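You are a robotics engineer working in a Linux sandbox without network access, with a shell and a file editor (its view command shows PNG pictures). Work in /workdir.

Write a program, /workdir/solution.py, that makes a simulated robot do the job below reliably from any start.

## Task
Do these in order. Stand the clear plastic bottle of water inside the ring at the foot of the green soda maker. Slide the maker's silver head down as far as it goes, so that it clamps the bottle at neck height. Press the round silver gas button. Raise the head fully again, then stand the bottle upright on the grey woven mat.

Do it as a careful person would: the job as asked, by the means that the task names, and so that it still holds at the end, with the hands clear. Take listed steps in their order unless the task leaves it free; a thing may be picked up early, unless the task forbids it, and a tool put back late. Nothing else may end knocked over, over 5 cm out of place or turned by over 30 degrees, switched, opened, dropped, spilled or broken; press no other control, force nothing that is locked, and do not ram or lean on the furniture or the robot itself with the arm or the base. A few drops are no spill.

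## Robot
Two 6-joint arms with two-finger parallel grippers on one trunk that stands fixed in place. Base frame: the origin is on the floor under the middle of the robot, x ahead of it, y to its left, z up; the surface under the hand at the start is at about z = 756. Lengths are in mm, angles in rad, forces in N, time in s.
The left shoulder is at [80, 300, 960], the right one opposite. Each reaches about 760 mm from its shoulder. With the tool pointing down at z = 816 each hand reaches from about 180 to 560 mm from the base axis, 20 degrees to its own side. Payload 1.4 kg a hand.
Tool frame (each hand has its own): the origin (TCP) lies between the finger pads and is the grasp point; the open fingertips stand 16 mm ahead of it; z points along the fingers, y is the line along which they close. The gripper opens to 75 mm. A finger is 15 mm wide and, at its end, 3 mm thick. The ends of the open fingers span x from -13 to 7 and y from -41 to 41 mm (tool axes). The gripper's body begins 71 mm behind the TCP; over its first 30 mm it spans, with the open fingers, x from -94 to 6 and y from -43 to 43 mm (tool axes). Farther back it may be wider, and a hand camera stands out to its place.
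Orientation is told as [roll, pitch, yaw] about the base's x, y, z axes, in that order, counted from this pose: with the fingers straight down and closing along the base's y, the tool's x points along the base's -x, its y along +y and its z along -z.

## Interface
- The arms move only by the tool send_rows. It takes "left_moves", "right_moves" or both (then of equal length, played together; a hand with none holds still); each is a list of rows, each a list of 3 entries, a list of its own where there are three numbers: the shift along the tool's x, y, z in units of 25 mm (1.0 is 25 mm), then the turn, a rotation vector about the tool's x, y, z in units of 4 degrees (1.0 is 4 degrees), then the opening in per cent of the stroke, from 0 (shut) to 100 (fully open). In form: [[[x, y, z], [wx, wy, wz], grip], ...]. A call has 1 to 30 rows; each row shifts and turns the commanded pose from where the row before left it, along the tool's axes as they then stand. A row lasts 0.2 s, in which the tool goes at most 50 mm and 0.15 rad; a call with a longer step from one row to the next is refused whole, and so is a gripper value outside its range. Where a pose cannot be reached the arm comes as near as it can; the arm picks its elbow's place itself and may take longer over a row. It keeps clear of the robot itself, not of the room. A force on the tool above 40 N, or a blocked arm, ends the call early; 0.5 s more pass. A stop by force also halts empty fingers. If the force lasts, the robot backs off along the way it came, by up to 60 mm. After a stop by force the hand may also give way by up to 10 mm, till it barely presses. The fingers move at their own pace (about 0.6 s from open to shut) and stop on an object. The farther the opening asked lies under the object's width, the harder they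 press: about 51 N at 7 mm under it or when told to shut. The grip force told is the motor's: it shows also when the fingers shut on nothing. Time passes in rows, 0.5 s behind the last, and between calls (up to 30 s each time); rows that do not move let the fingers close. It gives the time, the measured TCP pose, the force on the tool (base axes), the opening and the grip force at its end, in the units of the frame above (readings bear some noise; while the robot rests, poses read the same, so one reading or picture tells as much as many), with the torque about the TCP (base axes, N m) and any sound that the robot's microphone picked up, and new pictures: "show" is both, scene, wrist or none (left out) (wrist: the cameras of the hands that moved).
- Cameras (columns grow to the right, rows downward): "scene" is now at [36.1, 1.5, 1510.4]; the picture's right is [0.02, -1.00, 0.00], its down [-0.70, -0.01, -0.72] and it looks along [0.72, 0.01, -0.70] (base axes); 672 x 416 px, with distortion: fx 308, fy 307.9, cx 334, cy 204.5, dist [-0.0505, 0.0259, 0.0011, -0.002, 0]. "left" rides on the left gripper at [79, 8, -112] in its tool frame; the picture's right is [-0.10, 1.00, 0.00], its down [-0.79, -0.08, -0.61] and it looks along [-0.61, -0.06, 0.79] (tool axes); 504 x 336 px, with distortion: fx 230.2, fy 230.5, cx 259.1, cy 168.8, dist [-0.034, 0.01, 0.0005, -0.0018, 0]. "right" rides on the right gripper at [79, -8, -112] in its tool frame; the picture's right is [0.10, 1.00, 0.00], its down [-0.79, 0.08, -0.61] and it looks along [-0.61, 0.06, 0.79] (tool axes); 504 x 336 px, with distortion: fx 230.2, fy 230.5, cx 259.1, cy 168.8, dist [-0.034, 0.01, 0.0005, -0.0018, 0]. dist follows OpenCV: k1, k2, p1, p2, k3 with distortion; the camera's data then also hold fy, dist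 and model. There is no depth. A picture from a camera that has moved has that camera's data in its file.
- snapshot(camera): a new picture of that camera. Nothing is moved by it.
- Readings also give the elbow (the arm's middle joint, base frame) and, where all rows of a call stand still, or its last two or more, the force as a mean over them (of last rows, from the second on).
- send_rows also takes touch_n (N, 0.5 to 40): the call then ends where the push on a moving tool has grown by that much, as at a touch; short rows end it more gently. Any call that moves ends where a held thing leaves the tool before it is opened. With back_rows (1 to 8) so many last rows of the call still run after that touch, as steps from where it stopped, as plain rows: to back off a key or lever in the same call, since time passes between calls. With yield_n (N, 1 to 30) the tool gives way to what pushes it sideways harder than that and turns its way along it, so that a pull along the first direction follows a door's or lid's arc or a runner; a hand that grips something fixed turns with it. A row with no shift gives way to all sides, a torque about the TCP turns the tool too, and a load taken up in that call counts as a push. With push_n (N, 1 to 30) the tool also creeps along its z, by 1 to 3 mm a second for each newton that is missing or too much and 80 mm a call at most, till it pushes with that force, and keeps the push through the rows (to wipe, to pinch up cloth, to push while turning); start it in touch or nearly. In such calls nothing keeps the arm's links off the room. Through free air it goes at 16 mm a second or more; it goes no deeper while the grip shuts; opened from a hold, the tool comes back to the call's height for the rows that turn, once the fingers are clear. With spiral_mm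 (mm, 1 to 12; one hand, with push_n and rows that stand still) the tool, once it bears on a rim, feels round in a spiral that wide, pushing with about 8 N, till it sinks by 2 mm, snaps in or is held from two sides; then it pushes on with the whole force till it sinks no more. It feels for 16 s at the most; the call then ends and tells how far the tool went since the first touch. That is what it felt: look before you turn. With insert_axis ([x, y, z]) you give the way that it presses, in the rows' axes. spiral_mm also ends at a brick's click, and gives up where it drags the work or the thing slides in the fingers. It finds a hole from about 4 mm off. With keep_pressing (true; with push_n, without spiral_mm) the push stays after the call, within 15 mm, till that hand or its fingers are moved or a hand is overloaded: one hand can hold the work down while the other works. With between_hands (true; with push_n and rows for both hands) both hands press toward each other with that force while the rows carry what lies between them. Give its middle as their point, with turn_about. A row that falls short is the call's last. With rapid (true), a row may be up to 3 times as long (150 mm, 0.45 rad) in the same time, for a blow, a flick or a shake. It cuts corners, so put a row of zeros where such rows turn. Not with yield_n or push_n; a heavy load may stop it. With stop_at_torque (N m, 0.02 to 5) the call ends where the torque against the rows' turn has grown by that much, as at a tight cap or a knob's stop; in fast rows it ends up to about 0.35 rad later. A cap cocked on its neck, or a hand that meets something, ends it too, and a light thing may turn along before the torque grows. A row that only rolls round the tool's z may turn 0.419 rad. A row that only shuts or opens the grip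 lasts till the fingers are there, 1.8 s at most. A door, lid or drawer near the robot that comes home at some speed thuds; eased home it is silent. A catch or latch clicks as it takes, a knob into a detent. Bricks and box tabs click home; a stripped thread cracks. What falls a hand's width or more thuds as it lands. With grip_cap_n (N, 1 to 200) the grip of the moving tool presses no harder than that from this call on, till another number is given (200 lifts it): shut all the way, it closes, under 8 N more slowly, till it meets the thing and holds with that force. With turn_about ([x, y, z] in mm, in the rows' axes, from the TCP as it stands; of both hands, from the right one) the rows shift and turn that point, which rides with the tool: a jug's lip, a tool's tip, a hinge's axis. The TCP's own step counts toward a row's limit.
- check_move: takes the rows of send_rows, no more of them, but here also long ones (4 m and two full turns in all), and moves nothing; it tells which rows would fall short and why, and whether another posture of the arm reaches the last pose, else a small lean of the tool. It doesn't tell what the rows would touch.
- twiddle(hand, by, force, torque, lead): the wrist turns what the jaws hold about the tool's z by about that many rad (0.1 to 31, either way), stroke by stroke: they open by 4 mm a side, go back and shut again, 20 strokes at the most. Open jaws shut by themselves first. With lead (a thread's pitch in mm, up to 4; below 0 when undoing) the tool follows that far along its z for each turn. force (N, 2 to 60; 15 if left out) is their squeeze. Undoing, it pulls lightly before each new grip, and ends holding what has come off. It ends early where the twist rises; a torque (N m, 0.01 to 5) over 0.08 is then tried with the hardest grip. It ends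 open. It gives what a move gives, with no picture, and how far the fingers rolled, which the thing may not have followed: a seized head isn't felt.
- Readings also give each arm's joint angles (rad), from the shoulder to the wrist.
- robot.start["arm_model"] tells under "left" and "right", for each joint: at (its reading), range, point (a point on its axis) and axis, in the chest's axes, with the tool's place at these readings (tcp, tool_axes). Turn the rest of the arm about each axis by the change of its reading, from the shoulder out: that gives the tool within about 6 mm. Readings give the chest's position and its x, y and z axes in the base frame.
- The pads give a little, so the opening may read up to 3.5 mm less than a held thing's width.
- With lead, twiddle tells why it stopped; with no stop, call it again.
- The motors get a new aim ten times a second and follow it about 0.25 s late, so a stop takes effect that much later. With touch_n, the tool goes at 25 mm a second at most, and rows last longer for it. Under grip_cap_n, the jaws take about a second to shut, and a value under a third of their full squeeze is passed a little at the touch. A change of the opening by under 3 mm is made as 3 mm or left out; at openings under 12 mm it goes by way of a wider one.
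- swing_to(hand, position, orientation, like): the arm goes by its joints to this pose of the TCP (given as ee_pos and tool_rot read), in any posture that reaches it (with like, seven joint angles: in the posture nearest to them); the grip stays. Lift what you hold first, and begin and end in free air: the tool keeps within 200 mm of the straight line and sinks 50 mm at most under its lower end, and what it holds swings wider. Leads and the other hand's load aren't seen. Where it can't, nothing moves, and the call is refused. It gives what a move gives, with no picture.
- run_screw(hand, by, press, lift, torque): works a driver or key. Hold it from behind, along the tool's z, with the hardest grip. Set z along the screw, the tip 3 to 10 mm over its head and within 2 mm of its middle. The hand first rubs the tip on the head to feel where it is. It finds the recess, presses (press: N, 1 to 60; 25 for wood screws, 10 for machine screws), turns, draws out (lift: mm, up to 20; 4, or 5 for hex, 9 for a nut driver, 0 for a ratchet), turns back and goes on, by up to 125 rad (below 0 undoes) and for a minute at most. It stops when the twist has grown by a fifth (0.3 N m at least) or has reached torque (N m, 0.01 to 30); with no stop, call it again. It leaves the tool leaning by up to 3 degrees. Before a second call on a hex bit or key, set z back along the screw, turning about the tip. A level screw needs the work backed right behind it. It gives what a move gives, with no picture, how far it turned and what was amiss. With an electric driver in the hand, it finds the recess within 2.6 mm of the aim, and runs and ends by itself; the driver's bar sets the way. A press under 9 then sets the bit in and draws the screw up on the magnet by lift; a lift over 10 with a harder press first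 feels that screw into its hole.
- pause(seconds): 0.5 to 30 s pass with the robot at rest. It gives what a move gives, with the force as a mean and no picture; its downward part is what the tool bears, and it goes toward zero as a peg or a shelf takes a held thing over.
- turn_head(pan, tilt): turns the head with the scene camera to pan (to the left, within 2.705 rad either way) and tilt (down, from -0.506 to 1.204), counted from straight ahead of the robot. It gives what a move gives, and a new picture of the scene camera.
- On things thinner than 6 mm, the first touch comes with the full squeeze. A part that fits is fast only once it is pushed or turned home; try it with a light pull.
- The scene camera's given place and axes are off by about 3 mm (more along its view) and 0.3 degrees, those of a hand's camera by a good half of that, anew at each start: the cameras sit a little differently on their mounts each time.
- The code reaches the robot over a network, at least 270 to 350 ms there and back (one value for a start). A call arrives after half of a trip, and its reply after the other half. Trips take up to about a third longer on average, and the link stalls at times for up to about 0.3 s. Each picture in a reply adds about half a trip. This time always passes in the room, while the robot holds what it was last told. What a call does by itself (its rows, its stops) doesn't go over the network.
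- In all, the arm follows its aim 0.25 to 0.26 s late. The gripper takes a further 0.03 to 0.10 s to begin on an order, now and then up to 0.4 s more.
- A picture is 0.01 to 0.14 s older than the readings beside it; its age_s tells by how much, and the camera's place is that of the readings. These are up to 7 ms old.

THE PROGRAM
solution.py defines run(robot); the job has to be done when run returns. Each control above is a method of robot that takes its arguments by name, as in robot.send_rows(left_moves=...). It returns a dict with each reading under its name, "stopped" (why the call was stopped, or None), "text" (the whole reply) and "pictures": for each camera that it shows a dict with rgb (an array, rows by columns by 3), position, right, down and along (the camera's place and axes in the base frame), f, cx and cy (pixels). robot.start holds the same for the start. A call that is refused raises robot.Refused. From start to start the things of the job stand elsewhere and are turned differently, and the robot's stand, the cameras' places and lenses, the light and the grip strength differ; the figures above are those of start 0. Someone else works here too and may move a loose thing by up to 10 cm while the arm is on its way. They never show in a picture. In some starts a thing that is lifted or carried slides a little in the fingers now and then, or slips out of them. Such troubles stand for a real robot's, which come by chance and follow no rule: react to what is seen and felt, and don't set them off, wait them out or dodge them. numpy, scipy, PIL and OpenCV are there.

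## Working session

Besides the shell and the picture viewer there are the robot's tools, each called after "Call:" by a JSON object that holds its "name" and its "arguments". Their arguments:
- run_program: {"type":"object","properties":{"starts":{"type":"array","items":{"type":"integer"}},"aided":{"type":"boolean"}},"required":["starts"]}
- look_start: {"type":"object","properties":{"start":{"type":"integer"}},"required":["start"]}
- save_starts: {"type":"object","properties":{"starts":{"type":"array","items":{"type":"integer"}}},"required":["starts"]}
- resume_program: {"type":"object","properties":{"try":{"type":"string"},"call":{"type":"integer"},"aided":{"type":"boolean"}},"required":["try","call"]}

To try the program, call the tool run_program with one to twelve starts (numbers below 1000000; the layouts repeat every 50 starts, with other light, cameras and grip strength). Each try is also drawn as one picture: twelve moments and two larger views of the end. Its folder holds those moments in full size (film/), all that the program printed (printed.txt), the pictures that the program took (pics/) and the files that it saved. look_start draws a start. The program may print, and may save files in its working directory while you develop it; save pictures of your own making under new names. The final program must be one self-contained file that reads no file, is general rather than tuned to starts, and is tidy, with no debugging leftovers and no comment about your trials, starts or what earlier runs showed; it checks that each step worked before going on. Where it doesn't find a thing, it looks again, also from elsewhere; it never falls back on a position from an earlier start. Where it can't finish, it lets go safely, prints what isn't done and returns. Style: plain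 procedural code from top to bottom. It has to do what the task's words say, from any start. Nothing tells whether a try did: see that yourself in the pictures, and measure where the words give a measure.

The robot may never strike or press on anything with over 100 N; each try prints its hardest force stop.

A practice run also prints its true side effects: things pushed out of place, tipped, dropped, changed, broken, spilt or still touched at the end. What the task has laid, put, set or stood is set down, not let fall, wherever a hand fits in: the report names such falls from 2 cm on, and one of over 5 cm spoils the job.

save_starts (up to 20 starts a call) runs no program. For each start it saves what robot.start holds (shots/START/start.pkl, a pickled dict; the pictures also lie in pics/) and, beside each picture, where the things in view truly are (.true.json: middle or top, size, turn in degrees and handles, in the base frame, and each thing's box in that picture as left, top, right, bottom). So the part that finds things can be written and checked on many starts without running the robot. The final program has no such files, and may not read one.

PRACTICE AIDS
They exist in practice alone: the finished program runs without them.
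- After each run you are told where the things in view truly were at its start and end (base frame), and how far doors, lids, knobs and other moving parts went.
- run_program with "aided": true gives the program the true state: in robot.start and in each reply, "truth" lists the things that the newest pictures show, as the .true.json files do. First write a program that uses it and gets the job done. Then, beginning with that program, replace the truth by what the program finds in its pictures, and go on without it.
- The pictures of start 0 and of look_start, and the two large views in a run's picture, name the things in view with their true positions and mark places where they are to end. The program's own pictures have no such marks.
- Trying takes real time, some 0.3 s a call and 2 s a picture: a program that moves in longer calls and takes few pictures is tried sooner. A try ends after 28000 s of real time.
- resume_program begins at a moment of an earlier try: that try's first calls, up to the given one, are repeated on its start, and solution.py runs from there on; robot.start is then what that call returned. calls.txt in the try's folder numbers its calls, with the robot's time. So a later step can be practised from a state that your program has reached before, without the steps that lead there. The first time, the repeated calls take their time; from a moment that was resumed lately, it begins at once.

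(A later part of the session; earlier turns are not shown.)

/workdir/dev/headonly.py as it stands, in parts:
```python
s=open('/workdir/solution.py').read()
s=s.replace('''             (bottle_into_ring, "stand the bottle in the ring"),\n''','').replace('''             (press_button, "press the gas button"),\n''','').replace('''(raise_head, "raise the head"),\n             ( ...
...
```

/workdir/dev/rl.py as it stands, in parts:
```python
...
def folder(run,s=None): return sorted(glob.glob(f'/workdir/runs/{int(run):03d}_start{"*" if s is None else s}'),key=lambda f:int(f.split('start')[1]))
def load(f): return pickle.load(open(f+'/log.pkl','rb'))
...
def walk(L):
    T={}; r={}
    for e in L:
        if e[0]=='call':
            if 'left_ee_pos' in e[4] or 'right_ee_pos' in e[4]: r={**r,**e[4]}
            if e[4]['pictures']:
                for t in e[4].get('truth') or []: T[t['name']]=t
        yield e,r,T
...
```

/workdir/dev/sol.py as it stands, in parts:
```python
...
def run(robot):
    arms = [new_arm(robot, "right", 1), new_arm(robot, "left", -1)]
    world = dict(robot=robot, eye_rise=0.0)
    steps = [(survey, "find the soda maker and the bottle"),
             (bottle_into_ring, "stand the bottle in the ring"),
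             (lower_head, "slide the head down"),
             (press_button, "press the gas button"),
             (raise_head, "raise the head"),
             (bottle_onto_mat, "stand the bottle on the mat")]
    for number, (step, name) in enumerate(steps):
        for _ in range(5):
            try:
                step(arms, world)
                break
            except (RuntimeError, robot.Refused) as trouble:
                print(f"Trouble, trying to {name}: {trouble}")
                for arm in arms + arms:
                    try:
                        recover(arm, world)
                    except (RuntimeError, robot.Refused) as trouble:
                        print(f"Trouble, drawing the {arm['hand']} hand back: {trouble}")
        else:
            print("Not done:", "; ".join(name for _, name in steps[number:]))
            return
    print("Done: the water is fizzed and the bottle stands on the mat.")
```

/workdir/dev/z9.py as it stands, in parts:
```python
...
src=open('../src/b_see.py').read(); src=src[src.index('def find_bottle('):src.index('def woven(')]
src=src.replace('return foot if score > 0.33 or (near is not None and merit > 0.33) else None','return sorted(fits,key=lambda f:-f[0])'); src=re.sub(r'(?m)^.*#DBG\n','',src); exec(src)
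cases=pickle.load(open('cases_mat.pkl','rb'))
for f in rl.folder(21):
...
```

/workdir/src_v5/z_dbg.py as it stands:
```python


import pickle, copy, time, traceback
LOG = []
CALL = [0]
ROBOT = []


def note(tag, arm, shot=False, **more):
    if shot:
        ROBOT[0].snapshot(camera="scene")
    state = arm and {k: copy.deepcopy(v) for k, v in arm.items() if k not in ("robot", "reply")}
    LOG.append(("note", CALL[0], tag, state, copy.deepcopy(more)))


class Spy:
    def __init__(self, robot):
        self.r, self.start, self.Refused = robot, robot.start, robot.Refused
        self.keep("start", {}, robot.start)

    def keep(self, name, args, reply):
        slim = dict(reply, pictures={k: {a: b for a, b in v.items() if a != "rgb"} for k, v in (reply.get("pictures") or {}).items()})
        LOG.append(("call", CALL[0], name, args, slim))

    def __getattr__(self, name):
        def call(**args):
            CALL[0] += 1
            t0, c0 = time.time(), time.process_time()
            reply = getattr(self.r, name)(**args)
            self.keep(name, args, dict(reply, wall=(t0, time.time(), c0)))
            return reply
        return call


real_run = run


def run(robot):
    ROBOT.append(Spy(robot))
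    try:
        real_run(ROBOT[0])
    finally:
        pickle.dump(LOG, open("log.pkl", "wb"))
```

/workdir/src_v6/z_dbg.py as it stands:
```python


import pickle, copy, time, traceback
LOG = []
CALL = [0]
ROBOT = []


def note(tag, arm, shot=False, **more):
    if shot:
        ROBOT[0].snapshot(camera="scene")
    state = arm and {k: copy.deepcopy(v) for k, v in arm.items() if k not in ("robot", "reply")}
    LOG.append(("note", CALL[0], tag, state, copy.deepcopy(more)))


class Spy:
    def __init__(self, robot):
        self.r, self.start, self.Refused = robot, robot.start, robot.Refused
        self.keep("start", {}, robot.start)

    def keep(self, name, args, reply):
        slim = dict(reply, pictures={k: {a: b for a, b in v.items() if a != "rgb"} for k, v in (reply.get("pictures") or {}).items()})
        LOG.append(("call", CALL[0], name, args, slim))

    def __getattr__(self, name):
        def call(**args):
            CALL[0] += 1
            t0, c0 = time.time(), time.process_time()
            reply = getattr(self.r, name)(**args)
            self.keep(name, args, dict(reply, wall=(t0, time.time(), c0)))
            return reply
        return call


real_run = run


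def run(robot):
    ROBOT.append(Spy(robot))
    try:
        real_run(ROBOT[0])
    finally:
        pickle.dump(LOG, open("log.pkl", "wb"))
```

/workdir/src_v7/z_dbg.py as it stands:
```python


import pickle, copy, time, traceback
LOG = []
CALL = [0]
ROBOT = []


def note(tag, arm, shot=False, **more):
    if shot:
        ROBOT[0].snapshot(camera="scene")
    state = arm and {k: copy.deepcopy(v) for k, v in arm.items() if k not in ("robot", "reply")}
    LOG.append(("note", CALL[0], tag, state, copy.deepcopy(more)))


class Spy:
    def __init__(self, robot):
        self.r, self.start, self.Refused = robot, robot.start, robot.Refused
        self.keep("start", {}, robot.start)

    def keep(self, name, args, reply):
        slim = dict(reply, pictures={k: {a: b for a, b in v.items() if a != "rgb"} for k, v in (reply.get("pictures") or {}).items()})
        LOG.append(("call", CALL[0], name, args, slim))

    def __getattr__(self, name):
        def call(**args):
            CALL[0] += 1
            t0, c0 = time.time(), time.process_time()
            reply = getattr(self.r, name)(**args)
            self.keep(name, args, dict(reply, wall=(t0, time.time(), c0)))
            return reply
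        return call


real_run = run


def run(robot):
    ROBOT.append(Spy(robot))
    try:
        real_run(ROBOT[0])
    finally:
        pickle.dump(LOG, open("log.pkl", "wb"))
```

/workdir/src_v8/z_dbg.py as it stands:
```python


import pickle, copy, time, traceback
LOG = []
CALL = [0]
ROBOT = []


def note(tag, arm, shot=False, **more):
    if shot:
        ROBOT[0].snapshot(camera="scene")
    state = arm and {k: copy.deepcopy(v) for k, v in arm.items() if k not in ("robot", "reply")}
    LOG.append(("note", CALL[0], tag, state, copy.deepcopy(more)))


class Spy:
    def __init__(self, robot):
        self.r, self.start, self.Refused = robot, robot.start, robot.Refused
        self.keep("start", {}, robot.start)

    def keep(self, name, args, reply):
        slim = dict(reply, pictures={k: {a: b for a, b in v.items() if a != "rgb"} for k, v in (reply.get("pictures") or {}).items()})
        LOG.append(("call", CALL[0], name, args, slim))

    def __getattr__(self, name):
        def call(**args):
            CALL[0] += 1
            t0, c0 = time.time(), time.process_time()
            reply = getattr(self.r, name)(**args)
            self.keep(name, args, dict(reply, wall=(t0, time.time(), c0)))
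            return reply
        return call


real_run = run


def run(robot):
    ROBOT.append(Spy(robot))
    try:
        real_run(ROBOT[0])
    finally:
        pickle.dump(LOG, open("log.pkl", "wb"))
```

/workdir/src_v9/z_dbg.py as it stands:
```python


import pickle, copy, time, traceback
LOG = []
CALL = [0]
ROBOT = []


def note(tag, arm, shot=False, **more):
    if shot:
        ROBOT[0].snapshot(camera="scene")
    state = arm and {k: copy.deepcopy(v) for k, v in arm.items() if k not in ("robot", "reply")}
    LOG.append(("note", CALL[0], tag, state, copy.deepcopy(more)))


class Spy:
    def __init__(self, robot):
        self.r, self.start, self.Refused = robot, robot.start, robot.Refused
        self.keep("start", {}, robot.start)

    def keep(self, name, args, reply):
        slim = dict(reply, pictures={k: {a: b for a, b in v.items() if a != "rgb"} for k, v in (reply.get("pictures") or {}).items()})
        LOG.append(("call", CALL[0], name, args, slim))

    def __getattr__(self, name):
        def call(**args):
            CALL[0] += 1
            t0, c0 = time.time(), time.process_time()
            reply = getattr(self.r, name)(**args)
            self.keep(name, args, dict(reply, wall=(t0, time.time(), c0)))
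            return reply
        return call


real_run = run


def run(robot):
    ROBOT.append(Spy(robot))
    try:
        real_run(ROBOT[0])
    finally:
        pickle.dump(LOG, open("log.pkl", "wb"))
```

View /workdir/v/a.png

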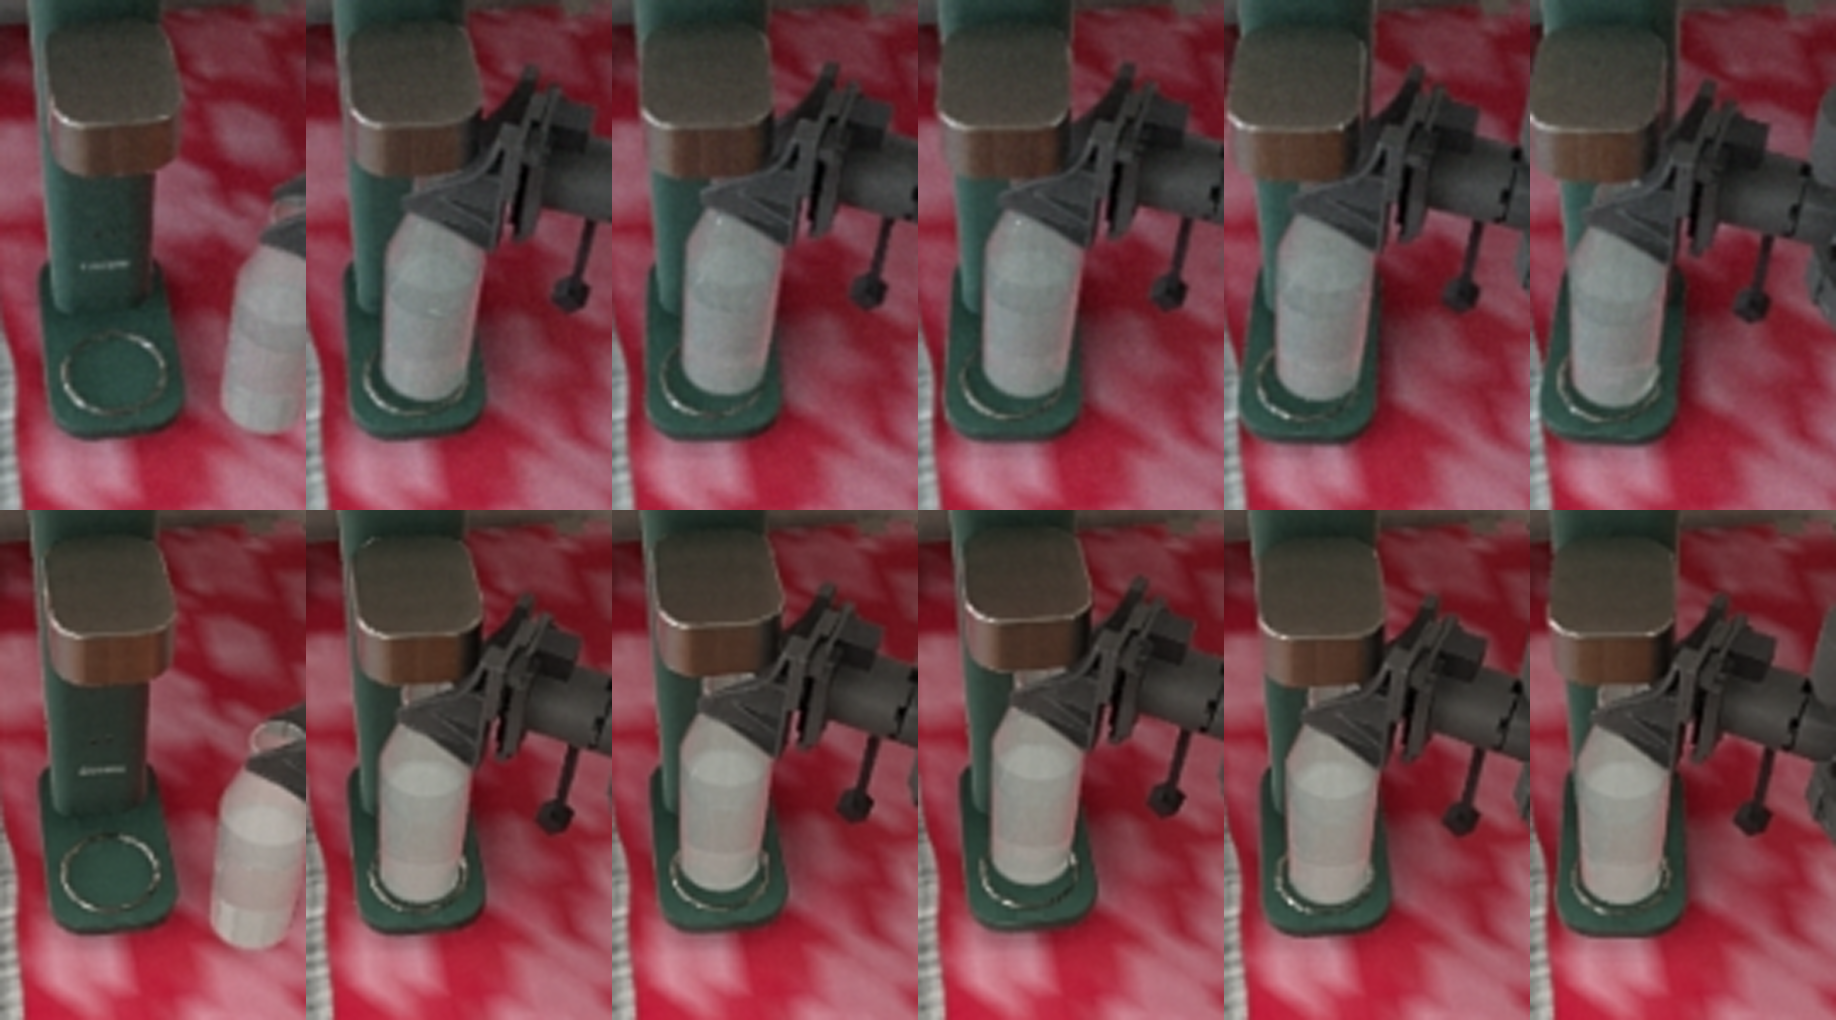

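```bash
cd /workdir && cat > build.py <<'E'
import sys,re
src=''.join(open(f'/workdir/src/{n}.py').read() for n in ('a_head','b_see','c_arm','d_job'))
src=re.sub(r'(?m)^ *print\(.*#DBG\n','',src)
if 'final' in sys.argv: out=re.sub(r'(?m)^.*#DBG\n','',src)
else: out=src+open('/workdir/src/z_dbg.py').read()
if 'noshot' in sys.argv: out=out.replace('    if shot:\n','    if False:\n')
if 'ring' in sys.argv: out=out.replace('in enumerate(steps):','in enumerate(steps[:2]):')
open('/workdir/solution.py','w').write(out)
open('/workdir/dev/sol.py','w').write(re.sub(r'(?m)^.*#DBG\n','',src))
print(len(out.split('\n')),'lines')
E
python build.py ring noshot; python - <<'E'
import sys; sys.path.insert(0,'/workdir/dev')
from rl import *
# maker's movement during the first step in logged runs
for run in (26,27,28,29,30,31,33):
  for f in folder(run):
    try: L=load(f)
    except Exception: continue
    ms=[];n=0;sl=[]
    for e,r,T in walk(L):
        if e[0]!='note': continue
        if e[2]=='step' and e[4]['name'].startswith('slide'): break
        if e[2] in('maker','ring','seated'): ms.append(e[4]['maker']['seat'][:2])
        if e[2]=='ring': n+=1
        if e[2]=='hold': sl.append(round(e[4]['slid'][2],1))
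    d=np.linalg.norm(np.array(ms)-ms[0],axis=1)
    if d.max()>1.5 or n>5: print(f[14:],'moved %.1f'%d.max(),'looks',n,'slid',np.array(sl))
E
```

```text
1303 lines
026_start104 moved 0.8 looks 6 slid [-0.5  0.6  0.4]
026_start105 moved 0.9 looks 7 slid [-0.5  0.6 -1.4]
026_start106 moved 0.2 looks 7 slid [0.1 6.5 5.5]
026_start107 moved 1.0 looks 9 slid [-0.4 -4.   1.9]
026_start109 moved 0.8 looks 6 slid [1.7 0.6 8.4]
026_start110 moved 0.9 looks 15 slid [ 0.8 11.1 -3.9]
026_start111 moved 0.7 looks 7 slid [-2.2 -7.8 -2.5]
026_start113 moved 6.2 looks 7 slid [ 2.4 -0.4  0.1 -0.4 -1.2]
026_start114 moved 1.3 looks 10 slid [0.4 0.1 6.8]
026_start115 moved 0.7 looks 7 slid [-1.  -0.3  0.7]
027_start116 moved 0.6 looks 6 slid [2.  0.7]
027_start117 moved 0.9 looks 7 slid [0.1 1.9 1.1 3.3]
027_start118 moved 0.5 looks 6 slid [-1.6 -3.5]
027_start119 moved 5.4 looks 5 slid [2.5 0.9]
027_start121 moved 0.8 looks 7 slid [0.9 1.6]
027_start123 moved 0.4 looks 6 slid [-1.6 -2.4]
027_start167 moved 223.8 looks 3 slid [ 0.7 -1.2  1.4]
027_start217 moved 3.8 looks 3 slid [-0.5 -1.5  2.8  4.3 -0.3 -1.4]
027_start267 moved 34.8 looks 1 slid [ 0.3 -0.2]
028_start142 moved 1.4 looks 8 slid [0.4 1.5]
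028_start145 moved 0.6 looks 7 slid [3.  2.7]
028_start317 moved 5.8 looks 4 slid [3.2 2.8]
028_start367 moved 5.3 looks 5 slid [0.9 0.1]
028_start417 moved 2.6 looks 8 slid [ 1.4 -2.2]
028_start467 moved 2.3 looks 5 slid [ 0.6 -0.7]
029_start3 moved 0.4 looks 6 slid [ 0.2 -3.4]
029_start11 moved 2.7 looks 11 slid [-3.7 -0.6]
029_start36 moved 7.4 looks 5 slid [1.  0.1]
029_start51 moved 0.5 looks 8 slid [ 0.6 -2.1]
029_start57 moved 1.0 looks 8 slid [ 0.7 -1.5]
030_start115 moved 0.2 looks 6 slid [-0.3 -0. ]
030_start129 moved 2.5 looks 4 slid [ 5.2  2.5 -2.1 -1.9]
030_start130 moved 1.4 looks 35 slid [-3.7 -2.1 -0.8  1.5  0.1]
030_start133 moved 0.2 looks 6 slid [ 0.1 -0.5]
030_start134 moved 0.4 looks 8 slid [0.6 2.5]
030_start517 moved 1.8 looks 5 slid [ 0.5 -0.2]
031_start39 moved 0.6 looks 9 slid [4.  3.5]
031_start47 moved 0.3 looks 6 slid [0.7 0. ]
031_start123 moved 0.2 looks 6 slid [ 0.7 -0.6]
031_start129 moved 0.6 looks 6 slid [0.6 1. ]
033_start101 moved 0.4 looks 8 slid [1.3 0.8]
033_start143 moved 0.3 looks 8 slid [ 1.  -0.6]
033_start148 moved 0.5 looks 12 slid [0.8 1.8]
033_start179 moved 0.3 looks 6 slid [-0.1 -0.5]
033_start195 moved 0.8 looks 13 slid [2.  1.6]
033_start229 moved 0.3 looks 6 slid [-0.2  0.4]
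033_start567 moved 3.1 looks 17 slid [4. 3.]
```

Call:
{"name": "run_program", "arguments": {"starts": [370862,401118,90479,391065,340509,41866,300103,360711,7302,71231,104467,330458], "aided": true}}

```text
start 370862: the program ran to its end; ended at 145 s after 81 calls; force stops 0; side effects: none; picture: runs/036_start370862/film.png
truly, at the start (base frame, mm): soda bottle middle [488.0, -217.0, 869.0], turned -88.0 degrees; soda maker bottle seat top [562.0, -70.0, 777.0], turned -90.0 degrees; soda maker head middle [575.0, -70.0, 1084.0], slid to 0.8 (shut 0.0, open 58.0); soda maker gas button middle [680.0, -70.0, 1151.0], slid to -0.0 (shut 0.0, open 3.0); woven table mat middle [555.0, 260.0, 758.0], its own corners [[715.0, 502.0, 758.0], [384.0, 488.0, 760.0], [401.0, 27.0, 758.0], [732.0, 41.0, 759.0]], 100% lying open; soda maker middle [615.0, -70.0, 952.0], turned -90.0 degrees
truly, at the end (base frame, mm): soda bottle middle [564.0, -7.0, 889.0], turned -68.0 degrees; soda maker bottle seat top [562.0, -6.0, 777.0], turned -112.0 degrees; soda maker head middle [574.0, -10.0, 1084.0], slid to 0.3 (shut 0.0, open 58.0); soda maker gas button middle [671.0, -50.0, 1151.0], slid to -0.0 (shut 0.0, open 3.0); woven table mat middle [555.0, 261.0, 759.0], its own corners [[715.0, 502.0, 758.0], [384.0, 488.0, 760.0], [405.0, 37.0, 788.0], [730.0, 42.0, 767.0]], 98% lying open; soda maker middle [611.0, -26.0, 952.0], turned -112.0 degrees
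truly, parts that move: soda maker head slides from 0 (shut) to 58 (open) mm: 0.8 at the start, 0.3 to 0.8 on the way, 0.3 at the end; soda maker gas button slides from 0 (shut) to 3 (open) mm: -0 at the start, -0 to -0 on the way, -0 at the end
Done: the water is fizzed and the bottle stands on the mat.

start 401118: the program ran to its end; ended at 188 s after 104 calls; force stops 0; side effects: none; picture: runs/036_start401118/film.png
truly, at the start (base frame, mm): soda bottle middle [491.0, -302.0, 869.0], turned -129.0 degrees; soda maker bottle seat top [562.0, -70.0, 777.0], turned -90.0 degrees; soda maker head middle [575.0, -70.0, 1084.0], slid to 0.8 (shut 0.0, open 58.0); soda maker gas button middle [680.0, -70.0, 1151.0], slid to -0.0 (shut 0.0, open 3.0); woven table mat middle [555.0, 260.0, 758.0], its own corners [[715.0, 502.0, 758.0], [384.0, 488.0, 760.0], [401.0, 27.0, 758.0], [732.0, 41.0, 759.0]], 100% lying open; soda maker middle [615.0, -70.0, 952.0], turned -90.0 degrees
truly, at the end (base frame, mm): soda bottle middle [555.0, -25.0, 889.0], turned -100.0 degrees; soda maker bottle seat top [559.0, -26.0, 777.0], turned -105.0 degrees; soda maker head middle [572.0, -29.0, 1084.0], slid to 0.2 (shut 0.0, open 58.0); soda maker gas button middle [673.0, -57.0, 1151.0], slid to -0.0 (shut 0.0, open 3.0); woven table mat middle [555.0, 260.0, 758.0], its own corners [[715.0, 502.0, 758.0], [384.0, 488.0, 760.0], [402.0, 28.0, 765.0], [731.0, 41.0, 759.0]], 100% lying open; soda maker middle [610.0, -40.0, 952.0], turned -105.0 degrees
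truly, parts that move: soda maker head slides from 0 (shut) to 58 (open) mm: 0.8 at the start, 0.1 to 0.8 on the way, 0.2 at the end; soda maker gas button slides from 0 (shut) to 3 (open) mm: -0 at the start, -0 to -0 on the way, -0 at the end
Done: the water is fizzed and the bottle stands on the mat.

start 90479: the program ran to its end; ended at 591 s after 314 calls; force stops 0; side effects: none; picture: runs/036_start90479/film.png
truly, at the start (base frame, mm): soda bottle middle [431.0, -144.0, 869.0], turned -60.0 degrees; soda maker bottle seat top [562.0, -120.0, 777.0], turned -90.0 degrees; soda maker head middle [575.0, -120.0, 1084.0], slid to 0.8 (shut 0.0, open 58.0); soda maker gas button middle [680.0, -120.0, 1151.0], slid to -0.0 (shut 0.0, open 3.0); woven table mat middle [555.0, 210.0, 758.0], its own corners [[715.0, 452.0, 758.0], [384.0, 438.0, 760.0], [401.0, -23.0, 758.0], [732.0, -9.0, 759.0]], 100% lying open; soda maker middle [615.0, -120.0, 952.0], turned -90.0 degrees
truly, at the end (base frame, mm): soda bottle middle [550.0, -144.0, 890.0], turned 37.0 degrees; soda maker head middle [567.0, -143.0, 1084.0], slid to 0.2 (shut 0.0, open 58.0); soda maker gas button middle [671.0, -125.0, 1151.0], slid to -0.0 (shut 0.0, open 3.0); woven table mat middle [555.0, 210.0, 758.0], its own corners [[715.0, 452.0, 758.0], [384.0, 438.0, 760.0], [401.0, -23.0, 758.0], [732.0, -9.0, 759.0]], 100% lying open; soda maker middle [607.0, -136.0, 952.0], turned -80.0 degrees
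truly, parts that move: soda maker head slides from 0 (shut) to 58 (open) mm: 0.8 at the start, 0 to 0.8 on the way, 0.2 at the end; soda maker gas button slides from 0 (shut) to 3 (open) mm: -0 at the start, -0 to -0 on the way, -0 at the end
Trouble, trying to stand the bottle in the ring: the arm is blocked
Trouble, trying to stand the bottle in the ring: the arm is blocked
Trouble, trying to stand the bottle in the ring: the arm is blocked
Trouble, trying to stand the bottle in the ring: the bottle or the ring is not where it should be
Done: the water is fizzed and the bottle stands on the mat.

start 391065: the program ran to its end; ended at 101 s after 55 calls; force stops 0; side effects: none; picture: runs/036_start391065/film.png
truly, at the start (base frame, mm): soda bottle middle [429.0, -175.0, 869.0], turned -13.0 degrees; soda maker bottle seat top [562.0, -70.0, 777.0], turned -90.0 degrees; soda maker head middle [575.0, -70.0, 1084.0], slid to 0.8 (shut 0.0, open 58.0); soda maker gas button middle [680.0, -70.0, 1151.0], slid to -0.0 (shut 0.0, open 3.0); woven table mat middle [555.0, 260.0, 758.0], its own corners [[715.0, 502.0, 758.0], [384.0, 488.0, 760.0], [401.0, 27.0, 758.0], [732.0, 41.0, 759.0]], 100% lying open; soda maker middle [615.0, -70.0, 952.0], turned -90.0 degrees
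truly, at the end (base frame, mm): soda bottle middle [560.0, -73.0, 889.0], turned 4.0 degrees; soda maker bottle seat top [562.0, -70.0, 777.0], turned -90.0 degrees; soda maker head middle [575.0, -70.0, 1084.0], slid to 0.7 (shut 0.0, open 58.0); soda maker gas button middle [680.0, -70.0, 1151.0], slid to -0.0 (shut 0.0, open 3.0); woven table mat middle [555.0, 260.0, 758.0], its own corners [[715.0, 502.0, 758.0], [384.0, 488.0, 760.0], [401.0, 27.0, 758.0], [732.0, 41.0, 759.0]], 100% lying open; soda maker middle [615.0, -70.0, 952.0], turned -90.0 degrees
truly, parts that move: soda maker head slides from 0 (shut) to 58 (open) mm: 0.8 at the start, 0.7 to 0.8 on the way, 0.7 at the end; soda maker gas button slides from 0 (shut) to 3 (open) mm: -0 at the start, -0 to -0 on the way, -0 at the end
Done: the water is fizzed and the bottle stands on the mat.

start 340509: the program ran to its end; ended at 91 s after 50 calls; force stops 0; side effects: none; picture: runs/036_start340509/film.png
truly, at the start (base frame, mm): soda bottle middle [450.0, -309.0, 869.0], turned 179.0 degrees; soda maker bottle seat top [562.0, -70.0, 777.0], turned -90.0 degrees; soda maker head middle [575.0, -70.0, 1084.0], slid to 0.8 (shut 0.0, open 58.0); soda maker gas button middle [680.0, -70.0, 1151.0], slid to -0.0 (shut 0.0, open 3.0); woven table mat middle [555.0, 260.0, 758.0], its own corners [[715.0, 502.0, 758.0], [384.0, 488.0, 760.0], [401.0, 27.0, 758.0], [732.0, 41.0, 759.0]], 100% lying open
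truly, at the end (base frame, mm): soda bottle middle [564.0, -68.0, 889.0], turned -153.0 degrees; soda maker bottle seat top [562.0, -70.0, 777.0], turned -90.0 degrees; soda maker head middle [575.0, -70.0, 1084.0], slid to 0.7 (shut 0.0, open 58.0); soda maker gas button middle [680.0, -70.0, 1151.0], slid to -0.0 (shut 0.0, open 3.0); woven table mat middle [555.0, 260.0, 758.0], its own corners [[715.0, 502.0, 758.0], [384.0, 488.0, 760.0], [401.0, 27.0, 758.0], [732.0, 41.0, 759.0]], 100% lying open; soda maker middle [615.0, -70.0, 952.0], turned -90.0 degrees
truly, parts that move: soda maker head slides from 0 (shut) to 58 (open) mm: 0.8 at the start, 0.7 to 0.8 on the way, 0.7 at the end; soda maker gas button slides from 0 (shut) to 3 (open) mm: -0 at the start, -0 to -0 on the way, -0 at the end
Done: the water is fizzed and the bottle stands on the mat.

start 41866: the program ran to its end; ended at 95 s after 53 calls; force stops 0; side effects: none; picture: runs/036_start41866/film.png
truly, at the start (base frame, mm): soda bottle middle [422.0, -209.0, 869.0], turned -1.0 degrees; soda maker bottle seat top [562.0, -70.0, 777.0], turned -90.0 degrees; soda maker head middle [575.0, -70.0, 1084.0], slid to 0.8 (shut 0.0, open 58.0); soda maker gas button middle [680.0, -70.0, 1151.0], slid to -0.0 (shut 0.0, open 3.0); woven table mat middle [555.0, 260.0, 758.0], its own corners [[715.0, 502.0, 758.0], [384.0, 488.0, 760.0], [401.0, 27.0, 758.0], [732.0, 41.0, 759.0]], 100% lying open; soda maker middle [615.0, -70.0, 952.0], turned -90.0 degrees
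truly, at the end (base frame, mm): soda bottle middle [564.0, -70.0, 889.0], turned 14.0 degrees; soda maker bottle seat top [562.0, -70.0, 777.0], turned -90.0 degrees; soda maker head middle [575.0, -70.0, 1084.0], slid to 0.7 (shut 0.0, open 58.0); soda maker gas button middle [680.0, -70.0, 1151.0], slid to -0.0 (shut 0.0, open 3.0); woven table mat middle [555.0, 260.0, 758.0], its own corners [[715.0, 502.0, 758.0], [384.0, 488.0, 760.0], [401.0, 27.0, 758.0], [732.0, 41.0, 759.0]], 100% lying open; soda maker middle [615.0, -70.0, 952.0], turned -90.0 degrees
truly, parts that move: soda maker head slides from 0 (shut) to 58 (open) mm: 0.8 at the start, 0.7 to 0.8 on the way, 0.7 at the end; soda maker gas button slides from 0 (shut) to 3 (open) mm: -0 at the start, -0 to -0 on the way, -0 at the end
Done: the water is fizzed and the bottle stands on the mat.

start 300103: the program ran to its end; ended at 95 s after 53 calls; force stops 0; side effects: none; picture: runs/036_start300103/film.png
truly, at the start (base frame, mm): soda bottle middle [501.0, -236.0, 869.0], turned -40.0 degrees; soda maker bottle seat top [562.0, -20.0, 777.0], turned -90.0 degrees; soda maker head middle [575.0, -20.0, 1084.0], slid to 0.8 (shut 0.0, open 58.0); soda maker gas button middle [680.0, -20.0, 1151.0], slid to -0.0 (shut 0.0, open 3.0); woven table mat middle [555.0, 310.0, 758.0], its own corners [[715.0, 552.0, 758.0], [384.0, 538.0, 760.0], [401.0, 77.0, 758.0], [732.0, 91.0, 759.0]], 100% lying open; soda maker middle [615.0, -20.0, 952.0], turned -90.0 degrees
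truly, at the end (base frame, mm): soda bottle middle [563.0, -19.0, 889.0], turned -17.0 degrees; soda maker bottle seat top [562.0, -20.0, 777.0], turned -90.0 degrees; soda maker head middle [575.0, -20.0, 1084.0], slid to 0.7 (shut 0.0, open 58.0); soda maker gas button middle [680.0, -20.0, 1151.0], slid to -0.0 (shut 0.0, open 3.0); woven table mat middle [555.0, 310.0, 758.0], its own corners [[715.0, 552.0, 758.0], [384.0, 538.0, 760.0], [401.0, 77.0, 758.0], [732.0, 91.0, 759.0]], 100% lying open; soda maker middle [615.0, -20.0, 952.0], turned -90.0 degrees
truly, parts that move: soda maker head slides from 0 (shut) to 58 (open) mm: 0.8 at the start, 0.7 to 0.8 on the way, 0.7 at the end; soda maker gas button slides from 0 (shut) to 3 (open) mm: -0 at the start, -0 to -0 on the way, -0 at the end
Done: the water is fizzed and the bottle stands on the mat.

start 360711: the program ran to its end; ended at 108 s after 63 calls; force stops 0; side effects: none; picture: runs/036_start360711/film.png
truly, at the start (base frame, mm): soda bottle middle [528.0, -300.0, 869.0], turned 173.0 degrees; soda maker bottle seat top [562.0, -120.0, 777.0], turned -90.0 degrees; soda maker head middle [575.0, -120.0, 1084.0], slid to 0.8 (shut 0.0, open 58.0); soda maker gas button middle [680.0, -120.0, 1151.0], slid to -0.0 (shut 0.0, open 3.0); woven table mat middle [555.0, 210.0, 758.0], its own corners [[715.0, 452.0, 758.0], [384.0, 438.0, 760.0], [401.0, -23.0, 758.0], [732.0, -9.0, 759.0]], 100% lying open
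truly, at the end (base frame, mm): soda bottle middle [561.0, -122.0, 889.0], turned -172.0 degrees; soda maker head middle [575.0, -120.0, 1084.0], slid to 0.7 (shut 0.0, open 58.0); soda maker gas button middle [680.0, -120.0, 1151.0], slid to -0.0 (shut 0.0, open 3.0); woven table mat middle [555.0, 210.0, 758.0], its own corners [[715.0, 452.0, 758.0], [384.0, 438.0, 760.0], [401.0, -23.0, 758.0], [732.0, -9.0, 759.0]], 100% lying open; soda maker middle [615.0, -120.0, 952.0], turned -90.0 degrees
truly, parts that move: soda maker head slides from 0 (shut) to 58 (open) mm: 0.8 at the start, 0.7 to 0.8 on the way, 0.7 at the end; soda maker gas button slides from 0 (shut) to 3 (open) mm: -0 at the start, -0 to -0 on the way, -0 at the end
Done: the water is fizzed and the bottle stands on the mat.

start 7302: the program ran to its end; ended at 129 s after 75 calls; force stops 0; side effects: none; picture: runs/036_start7302/film.png
truly, at the start (base frame, mm): soda bottle middle [386.0, -144.0, 869.0], turned 102.0 degrees; soda maker bottle seat top [512.0, -70.0, 777.0], turned -90.0 degrees; soda maker head middle [525.0, -70.0, 1084.0], slid to 0.8 (shut 0.0, open 58.0); soda maker gas button middle [630.0, -70.0, 1151.0], slid to -0.0 (shut 0.0, open 3.0); woven table mat middle [505.0, 260.0, 758.0], its own corners [[665.0, 502.0, 758.0], [334.0, 488.0, 760.0], [351.0, 27.0, 758.0], [682.0, 41.0, 759.0]], 100% lying open; soda maker middle [565.0, -70.0, 952.0], turned -90.0 degrees
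truly, at the end (base frame, mm): soda bottle middle [514.0, -66.0, 890.0], turned 111.0 degrees; soda maker head middle [525.0, -70.0, 1084.0], slid to 0.7 (shut 0.0, open 58.0); soda maker gas button middle [630.0, -70.0, 1151.0], slid to -0.0 (shut 0.0, open 3.0); woven table mat middle [505.0, 260.0, 758.0], its own corners [[665.0, 502.0, 758.0], [334.0, 488.0, 760.0], [351.0, 27.0, 758.0], [682.0, 41.0, 759.0]], 100% lying open; soda maker middle [565.0, -70.0, 952.0], turned -90.0 degrees
truly, parts that move: soda maker head slides from 0 (shut) to 58 (open) mm: 0.8 at the start, 0.7 to 0.8 on the way, 0.7 at the end; soda maker gas button slides from 0 (shut) to 3 (open) mm: -0 at the start, -0 to -0 on the way, -0 at the end
Trouble, trying to stand the bottle in the ring: the bottle has left the fingers
Done: the water is fizzed and the bottle stands on the mat.

start 71231: the program ran to its end; ended at 86 s after 47 calls; force stops 0; side effects: none; picture: runs/036_start71231/film.png
truly, at the start (base frame, mm): soda bottle middle [425.0, -247.0, 869.0], turned 166.0 degrees; soda maker bottle seat top [512.0, -120.0, 777.0], turned -90.0 degrees; soda maker head middle [525.0, -120.0, 1084.0], slid to 0.8 (shut 0.0, open 58.0); soda maker gas button middle [630.0, -120.0, 1151.0], slid to -0.0 (shut 0.0, open 3.0); woven table mat middle [505.0, 210.0, 758.0], its own corners [[665.0, 452.0, 758.0], [334.0, 438.0, 760.0], [351.0, -23.0, 758.0], [682.0, -9.0, 759.0]], 100% lying open; soda maker middle [565.0, -120.0, 952.0], turned -90.0 degrees
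truly, at the end (base frame, mm): soda bottle middle [515.0, -120.0, 889.0], turned 178.0 degrees; soda maker head middle [525.0, -120.0, 1084.0], slid to 0.7 (shut 0.0, open 58.0); soda maker gas button middle [630.0, -120.0, 1151.0], slid to -0.0 (shut 0.0, open 3.0); woven table mat middle [505.0, 210.0, 758.0], its own corners [[665.0, 452.0, 758.0], [334.0, 438.0, 760.0], [351.0, -23.0, 758.0], [682.0, -9.0, 759.0]], 100% lying open; soda maker middle [565.0, -120.0, 952.0], turned -90.0 degrees
truly, parts that move: soda maker head slides from 0 (shut) to 58 (open) mm: 0.8 at the start, 0.7 to 0.8 on the way, 0.7 at the end; soda maker gas button slides from 0 (shut) to 3 (open) mm: -0 at the start, -0 to -0 on the way, -0 at the end
Done: the water is fizzed and the bottle stands on the mat.

start 104467: the program ran to its end; ended at 97 s after 49 calls; force stops 0; side effects: none; picture: runs/036_start104467/film.png
truly, at the start (base frame, mm): soda bottle middle [448.0, 69.0, 869.0], turned -93.0 degrees; soda maker bottle seat top [412.0, 313.0, 777.0], turned -45.0 degrees; soda maker head middle [421.0, 322.0, 1084.0], slid to 0.8 (shut 0.0, open 58.0); soda maker gas button middle [495.0, 396.0, 1151.0], slid to -0.0 (shut 0.0, open 3.0); woven table mat middle [174.0, 541.0, 758.0], its own corners [[116.0, 825.0, 758.0], [-109.0, 581.0, 760.0], [229.0, 267.0, 758.0], [453.0, 511.0, 759.0]], 100% lying open; soda maker middle [449.0, 350.0, 952.0], turned -45.0 degrees
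truly, at the end (base frame, mm): soda bottle middle [415.0, 314.0, 889.0], turned -83.0 degrees; soda maker head middle [421.0, 322.0, 1084.0], slid to 0.7 (shut 0.0, open 58.0); soda maker gas button middle [495.0, 396.0, 1151.0], slid to -0.0 (shut 0.0, open 3.0); woven table mat middle [174.0, 541.0, 758.0], its own corners [[116.0, 825.0, 758.0], [-109.0, 581.0, 760.0], [229.0, 267.0, 758.0], [453.0, 511.0, 759.0]], 100% lying open; soda maker middle [449.0, 350.0, 952.0], turned -45.0 degrees
truly, parts that move: soda maker head slides from 0 (shut) to 58 (open) mm: 0.8 at the start, 0.7 to 0.8 on the way, 0.7 at the end; soda maker gas button slides from 0 (shut) to 3 (open) mm: -0 at the start, -0 to -0 on the way, -0 at the end
Done: the water is fizzed and the bottle stands on the mat.

start 330458: the program ran to its end; ended at 96 s after 53 calls; force stops 0; side effects: none; picture: runs/036_start330458/film.png
truly, at the start (base frame, mm): soda bottle middle [384.0, -243.0, 869.0], turned 112.0 degrees; soda maker bottle seat top [512.0, -20.0, 777.0], turned -90.0 degrees; soda maker head middle [525.0, -20.0, 1084.0], slid to 0.8 (shut 0.0, open 58.0); soda maker gas button middle [630.0, -20.0, 1151.0], slid to -0.0 (shut 0.0, open 3.0); woven table mat middle [505.0, 310.0, 758.0], its own corners [[665.0, 552.0, 758.0], [334.0, 538.0, 760.0], [351.0, 77.0, 758.0], [682.0, 91.0, 759.0]], 100% lying open; soda maker middle [565.0, -20.0, 952.0], turned -90.0 degrees
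truly, at the end (base frame, mm): soda bottle middle [513.0, -19.0, 889.0], turned 145.0 degrees; soda maker bottle seat top [512.0, -20.0, 777.0], turned -90.0 degrees; soda maker head middle [525.0, -20.0, 1084.0], slid to 0.7 (shut 0.0, open 58.0); soda maker gas button middle [630.0, -20.0, 1151.0], slid to -0.0 (shut 0.0, open 3.0); woven table mat middle [505.0, 310.0, 758.0], its own corners [[665.0, 552.0, 758.0], [334.0, 538.0, 760.0], [351.0, 77.0, 758.0], [682.0, 91.0, 759.0]], 100% lying open; soda maker middle [565.0, -20.0, 952.0], turned -90.0 degrees
truly, parts that move: soda maker head slides from 0 (shut) to 58 (open) mm: 0.8 at the start, 0.7 to 0.8 on the way, 0.7 at the end; soda maker gas button slides from 0 (shut) to 3 (open) mm: -0 at the start, -0 to -0 on the way, -0 at the end
Done: the water is fizzed and the bottle stands on the mat.
```

```bash
cd /workdir && for s in 370862 401118; do python dev/rl.py 36 $s sight,taken,hold,gate,ring,trouble,seated | cut -c1-290; echo; done
```

```text
14 28s sight R [ 473. -167. 1116.] sh [-0. -5. -6.] tn [ 0.5  3.2 -0.4] score=0.45 bscore=0 ok=True
19 38s sight R [ 439. -273.  957.] sh [ -1.  -8. -14.] tn [ 1.7  1.9 -0.2] score=0.36 bscore=0.39 ok=True
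22 41s sight R [ 475. -236.  970.] sh [ -1.  -8. -13.] tn [ 1.3  2.2 -0.6] score=0.32 bscore=0.40 ok=True
24 46s taken R [ 490. -220.  970.] |TRUE b-s [ -74. -147.] tilt 0 z 757.0
26 49s hold R [ 490. -219.  984.] slid=[-3.8 -2.5 -0.9] turned=[-1.  1.  0.] score=0.26 |TRUE b-s [ -74. -147.] tilt 1 z 769.0
27 51s gate R [ 490. -219.  984.] gate=[ 507.4 -197.7  776.5] azimuth=65.51
30 57s hold R [ 506. -201. 1001.] slid=[-0.1 -2.7  1.1] turned=[-0.6  2.7  0. ] score=0.25 |TRUE b-s [ -57. -129.] tilt 2 z 788.0
33 62s ring R [ 507. -201. 1005.] maker=[565.6 -70.3]/0.5/0 score=0.52 seen=[ 508.3 -198.9  790.4] axis=ax[-0.4  0.1] held=([ 509.5 -198.1  790.4] ax[-0.4  0.1]) bscore=0.62 |TRUE b-s [ -56. -129.] tilt 1 z 792.0
38 72s ring R [ 557.  -86. 1004.] maker=[565.5 -68.5]/-0.1/0 score=0.45 seen=[558.1 -72.8 789.8] axis=ax[-1.9 -2.2] held=([561.2 -69.6 789.8] ax[-1.1 -3.8]) bscore=0.58 |TRUE b-s [ -4. -13.] tilt 3 z 786.0
43 80s ring R [ 563.  -83. 1005.] maker=[564.4 -60.4]/-2.2/0 score=0.39 seen=[563.7 -67.4 790.8] axis=ax[-1.1 -3.1] held=([564.8 -69.5 790.8] ax[-1.4 -3.8]) bscore=0.59 |TRUE b-s [  2. -17.] tilt 3 z 786.0
48 89s ring R [ 563.  -77. 1006.] maker=[563.3 -52.4]/-5.5/0 score=0.40 seen=[564.9 -63.  792.1] axis=ax[-1.6 -2.8] held=([565.3 -61.6 792.1] ax[-1.8 -3.9]) bscore=0.57 |TRUE b-s [  5. -18.] tilt 4 z 787.0
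50 92s ring R [ 562.  -67. 1006.] maker=[563.5 -45.1]/-8.1/0 score=0.38 seen=[562.9 -54.2 792.1] axis=ax[-0.7 -3.3] held=([562.4 -53.1 792.1] ax[-1.4 -3.9]) bscore=0.60 |TRUE b-s [  3. -18.] tilt 3 z 787.0
53 97s ring R [561. -57. 996.] maker=[563.4 -41.3]/-9.5/0 score=0.42 seen=[575.9 -45.9 776.5] axis=ax[-2.4 -3.2] held=([568.5 -42.7 784.2] ax[-3.1 -4.2]) bscore=0.51 |TRUE b-s [  8. -11.] tilt 3 z 779.0
58 106s ring R [554. -52. 999.] maker=[562.9 -39.5]/-10.1/0 score=0.43 seen=[550.4 -44.6 784.8] axis=ax[-0.1 -2.1] held=([551.4 -40.8 784.8] ax[-0.3 -3.5]) bscore=0.54 |TRUE b-s [ -5. -10.] tilt 3 z 780.0
63 115s ring R [ 554.  -45. 1005.] maker=[563.1 -31. ]/-12.5/0 score=0.38 seen=[551.4 -35.7 790.6] axis=ax[-0.3 -2.5] held=([552.6 -36.6 790.6] ax[-1.  -3.8]) bscore=0.53 |TRUE b-s [ -5. -11.] tilt 2 z 785.0
66 119s ring R [ 555.  -38. 1009.] maker=[564.1 -20. ]/-16.1/0 score=0.34 seen=[554.8 -26.  794.8] axis=ax[-1.4 -3.2] held=([554.1 -28.  794.8] ax[-1.4 -3.9]) bscore=0.59 |TRUE b-s [ -5. -14.] tilt 2 z 789.0
71 127s ring R [ 559.  -29. 1013.] maker=[564.3  -8.9]/-19.8/0 score=0.32 seen=[563.1 -17.3 798.7] axis=ax[-3.4 -3.4] held=([562.5 -15.8 798.7] ax[-2.5 -4.3]) bscore=0.61 |TRUE b-s [  0. -17.] tilt 3 z 793.0
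74 133s ring R [558. -17. 993.] maker=[565.1  -6.1]/-21.2/0 score=0.38 seen=[567.5  -7.2 776.5] axis=ax[-2.7 -3. ] held=([560.6  -5.4 781.1] ax[-2.1 -4.2]) bscore=0.55 |TRUE b-s [ 0. -8.] tilt 3 z 776.0
80 142s seated foot=[565.4  -5.3 776.5] axis=ax[ 0.4 -0.6] score=0.51 maker=[564.7  -5.8]/-21.4/0 |TRUE b-s [ 2. -1.] tilt 0 z 777.0
81 142s sight R [ 514. -116.  988.] sh [  1.  -7. -14.] tn [ 0.6  2.8 -0.1] score=0.39 bscore=0 ok=True

14 29s sight R [ 463. -159. 1131.] sh [-10.   2.   6.] tn [ 3.4  1.6 -2.8] score=0.41 bscore=0 ok=True
19 39s sight R [ 438. -345.  962.] sh [-4.  1.  3.] tn [ 2.9  0.7 -1. ] score=0.36 bscore=0.34 ok=True
22 43s sight R [ 469. -318.  961.] sh [-8. -2. -1.] tn [ 3.5  0.6 -1.3] score=0.38 bscore=0.42 ok=True
24 48s taken R [ 491. -303.  966.] |TRUE b-s [ -71. -232.] tilt 0 z 757.0
27 53s hold R [ 489. -302.  982.] slid=[1.1 0.6 2.2] turned=[0.1 0.6 0. ] score=0.39 |TRUE b-s [ -73. -230.] tilt 1 z 771.0
28 55s gate R [ 489. -302.  982.] gate=[ 496.  -188.9  776.5] azimuth=60.54
31 62s hold R [ 494. -192. 1000.] slid=[2.2 3.  4.1] turned=[-0.3  0.7  0. ] score=0.34 |TRUE b-s [ -70. -122.] tilt 2 z 787.0
33 65s ring R [ 493. -192. 1001.] maker=[564.9 -67.2]/0.5/0 score=0.55 seen=[ 489.8 -189.3  788.4] axis=ax[1.4 0.7] held=([ 493.9 -188.4  788.4] ax[0.4 0.1]) bscore=0.64 |TRUE b-s [ -70. -122.] tilt 2 z 788.0
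38 76s ring R [ 559.  -79. 1003.] maker=[564.4 -62.4]/-1.0/0 score=0.48 seen=[558.6 -61.5 790.6] axis=ax[-1.1 -2.2] held=([562.3 -66.  790.6] ax[-1.6 -2.9]) bscore=0.60 |TRUE b-s [-5. -6.] tilt 2 z 789.0
43 84s ring R [ 563.  -80. 1002.] maker=[566.3 -60.3]/-1.9/0 score=0.48 seen=[560.9 -61.3 790. ] axis=ax[-0.6 -2.1] held=([562.3 -62.7 790. ] ax[-1.3 -2.8]) bscore=0.59 |TRUE b-s [-2. -7.] tilt 2 z 788.0
46 89s ring R [ 567.  -80. 1003.] maker=[568.8 -59.4]/-2.3/0 score=0.47 seen=[563.  -61.1 791. ] axis=ax[-0.7 -1.6] held=([563.4 -60.6 791. ] ax[-1.1 -2.9]) bscore=0.61 |TRUE b-s [ 1. -7.] tilt 3 z 789.0
49 93s ring R [ 572.  -78. 1006.] maker=[575.1 -57.9]/-2.8/0 score=0.42 seen=[570.2 -58.8 793.1] axis=ax[-1.  -2.2] held=([570.4 -59.5 793.1] ax[-1.8 -2.9]) bscore=0.60 |TRUE b-s [ 7. -7.] tilt 2 z 792.0
52 99s ring R [579. -79. 993.] maker=[564.8 -52.8]/-4.3/0 score=0.41 seen=[586.1 -59.9 776.5] axis=ax[-1.6 -2.2] held=([579.1 -58.3 783.3] ax[-2.2 -3.2]) bscore=0.61 |TRUE b-s [ 18. -14.] tilt 3 z 782.0
57 108s ring R [559. -68. 999.] maker=[563.8 -51.7]/-5.0/0 score=0.48 seen=[555.7 -53.5 786.9] axis=ax[-0.1 -1.6] held=([554.5 -49.2 786.9] ax[-0.8 -2.7]) bscore=0.57 |TRUE b-s [-5. -6.] tilt 2 z 785.0
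62 117s ring R [ 557.  -63. 1000.] maker=[563.  -47.9]/-6.2/0 score=0.47 seen=[551.4 -48.5 787.4] axis=ax[ 0.1 -1.6] held=([552.7 -49.1 787.4] ax[-0.6 -2.7]) bscore=0.56 |TRUE b-s [-7. -5.] tilt 2 z 785.0
67 125s ring R [ 557.  -59. 1003.] maker=[563.3 -42.5]/-8.2/0 score=0.46 seen=[552.1 -43.2 790.9] axis=ax[-1.1 -1.6] held=([552.3 -44.1 790.9] ax[-0.9 -2.7]) bscore=0.56 |TRUE b-s [-7. -5.] tilt 2 z 788.0
71 132s ring R [ 558.  -55. 1004.] maker=[564.7 -37.3]/-9.9/0 score=0.45 seen=[553.6 -35.7 792. ] axis=ax[-1.  -2.7] held=([554.2 -38.1 792. ] ax[-1.1 -3. ]) bscore=0.56 |TRUE b-s [-6. -4.] tilt 2 z 790.0
74 137s ring R [559. -50. 989.] maker=[562.8 -34.1]/-10.8/0 score=0.45 seen=[560.3 -30.  776.5] axis=ax[-2.6 -3.6] held=([555.  -29.8 778.7] ax[-1.2 -3.2]) bscore=0.52 |TRUE b-s [-3. -3.] tilt 3 z 776.0
79 146s ring R [ 560.  -52. 1000.] maker=[562.7 -33.6]/-11.0/0 score=0.47 seen=[553.9 -37.3 787.3] axis=ax[-0.6 -1.6] held=([553.5 -34.  787.3] ax[-0.6 -2.7]) bscore=0.55 |TRUE b-s [-4. -7.] tilt 2 z 785.0
84 155s ring R [ 559.  -48. 1000.] maker=[562.1 -31.3]/-11.7/0 score=0.46 seen=[553.5 -34.3 788. ] axis=ax[-0.8 -1.6] held=([553.  -33.1 788. ] ax[-0.6 -2.8]) bscore=0.54 |TRUE b-s [-5. -7.] tilt 2 z 785.0
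89 163s ring R [ 558.  -44. 1001.] maker=[562.1 -27.6]/-12.8/0 score=0.44 seen=[554.  -29.4 788.8] axis=ax[-1.6 -2.2] held=([553.4 -30.3 788.8] ax[-0.9 -2.7]) bscore=0.58 |TRUE b-s [-5. -7.] tilt 2 z 786.0
94 172s ring R [ 557.  -41. 1002.] maker=[561.8 -24.5]/-13.8/0 score=0.44 seen=[551.1 -26.2 789.9] axis=ax[-1.5 -2. ] held=([552.1 -25.7 789.9] ax[-0.7 -2.8]) bscore=0.61 |TRUE b-s [-6. -6.] tilt 2 z 787.0
97 177s ring R [557. -36. 988.] maker=[561.8 -22.2]/-14.7/0 score=0.45 seen=[555.4 -21.5 776.5] axis=ax[-1.7 -1.8] held=([552.7 -21.4 778.1] ax[-1. -3.]) bscore=0.57 |TRUE b-s [-4. -4.] tilt 2 z 776.0
103 186s seated foot=[554.  -20.2 776.5] axis=ax[ 1.3 -0.4] score=0.57 maker=[561.2 -21.8]/-14.7/0 |TRUE b-s [-4.  1.] tilt 0 z 777.0
104 186s sight R [ 503. -126.  985.] sh [-8.  3. -3.] tn [ 3.   1.5 -0.7] score=0.38 bscore=0 ok=True
```

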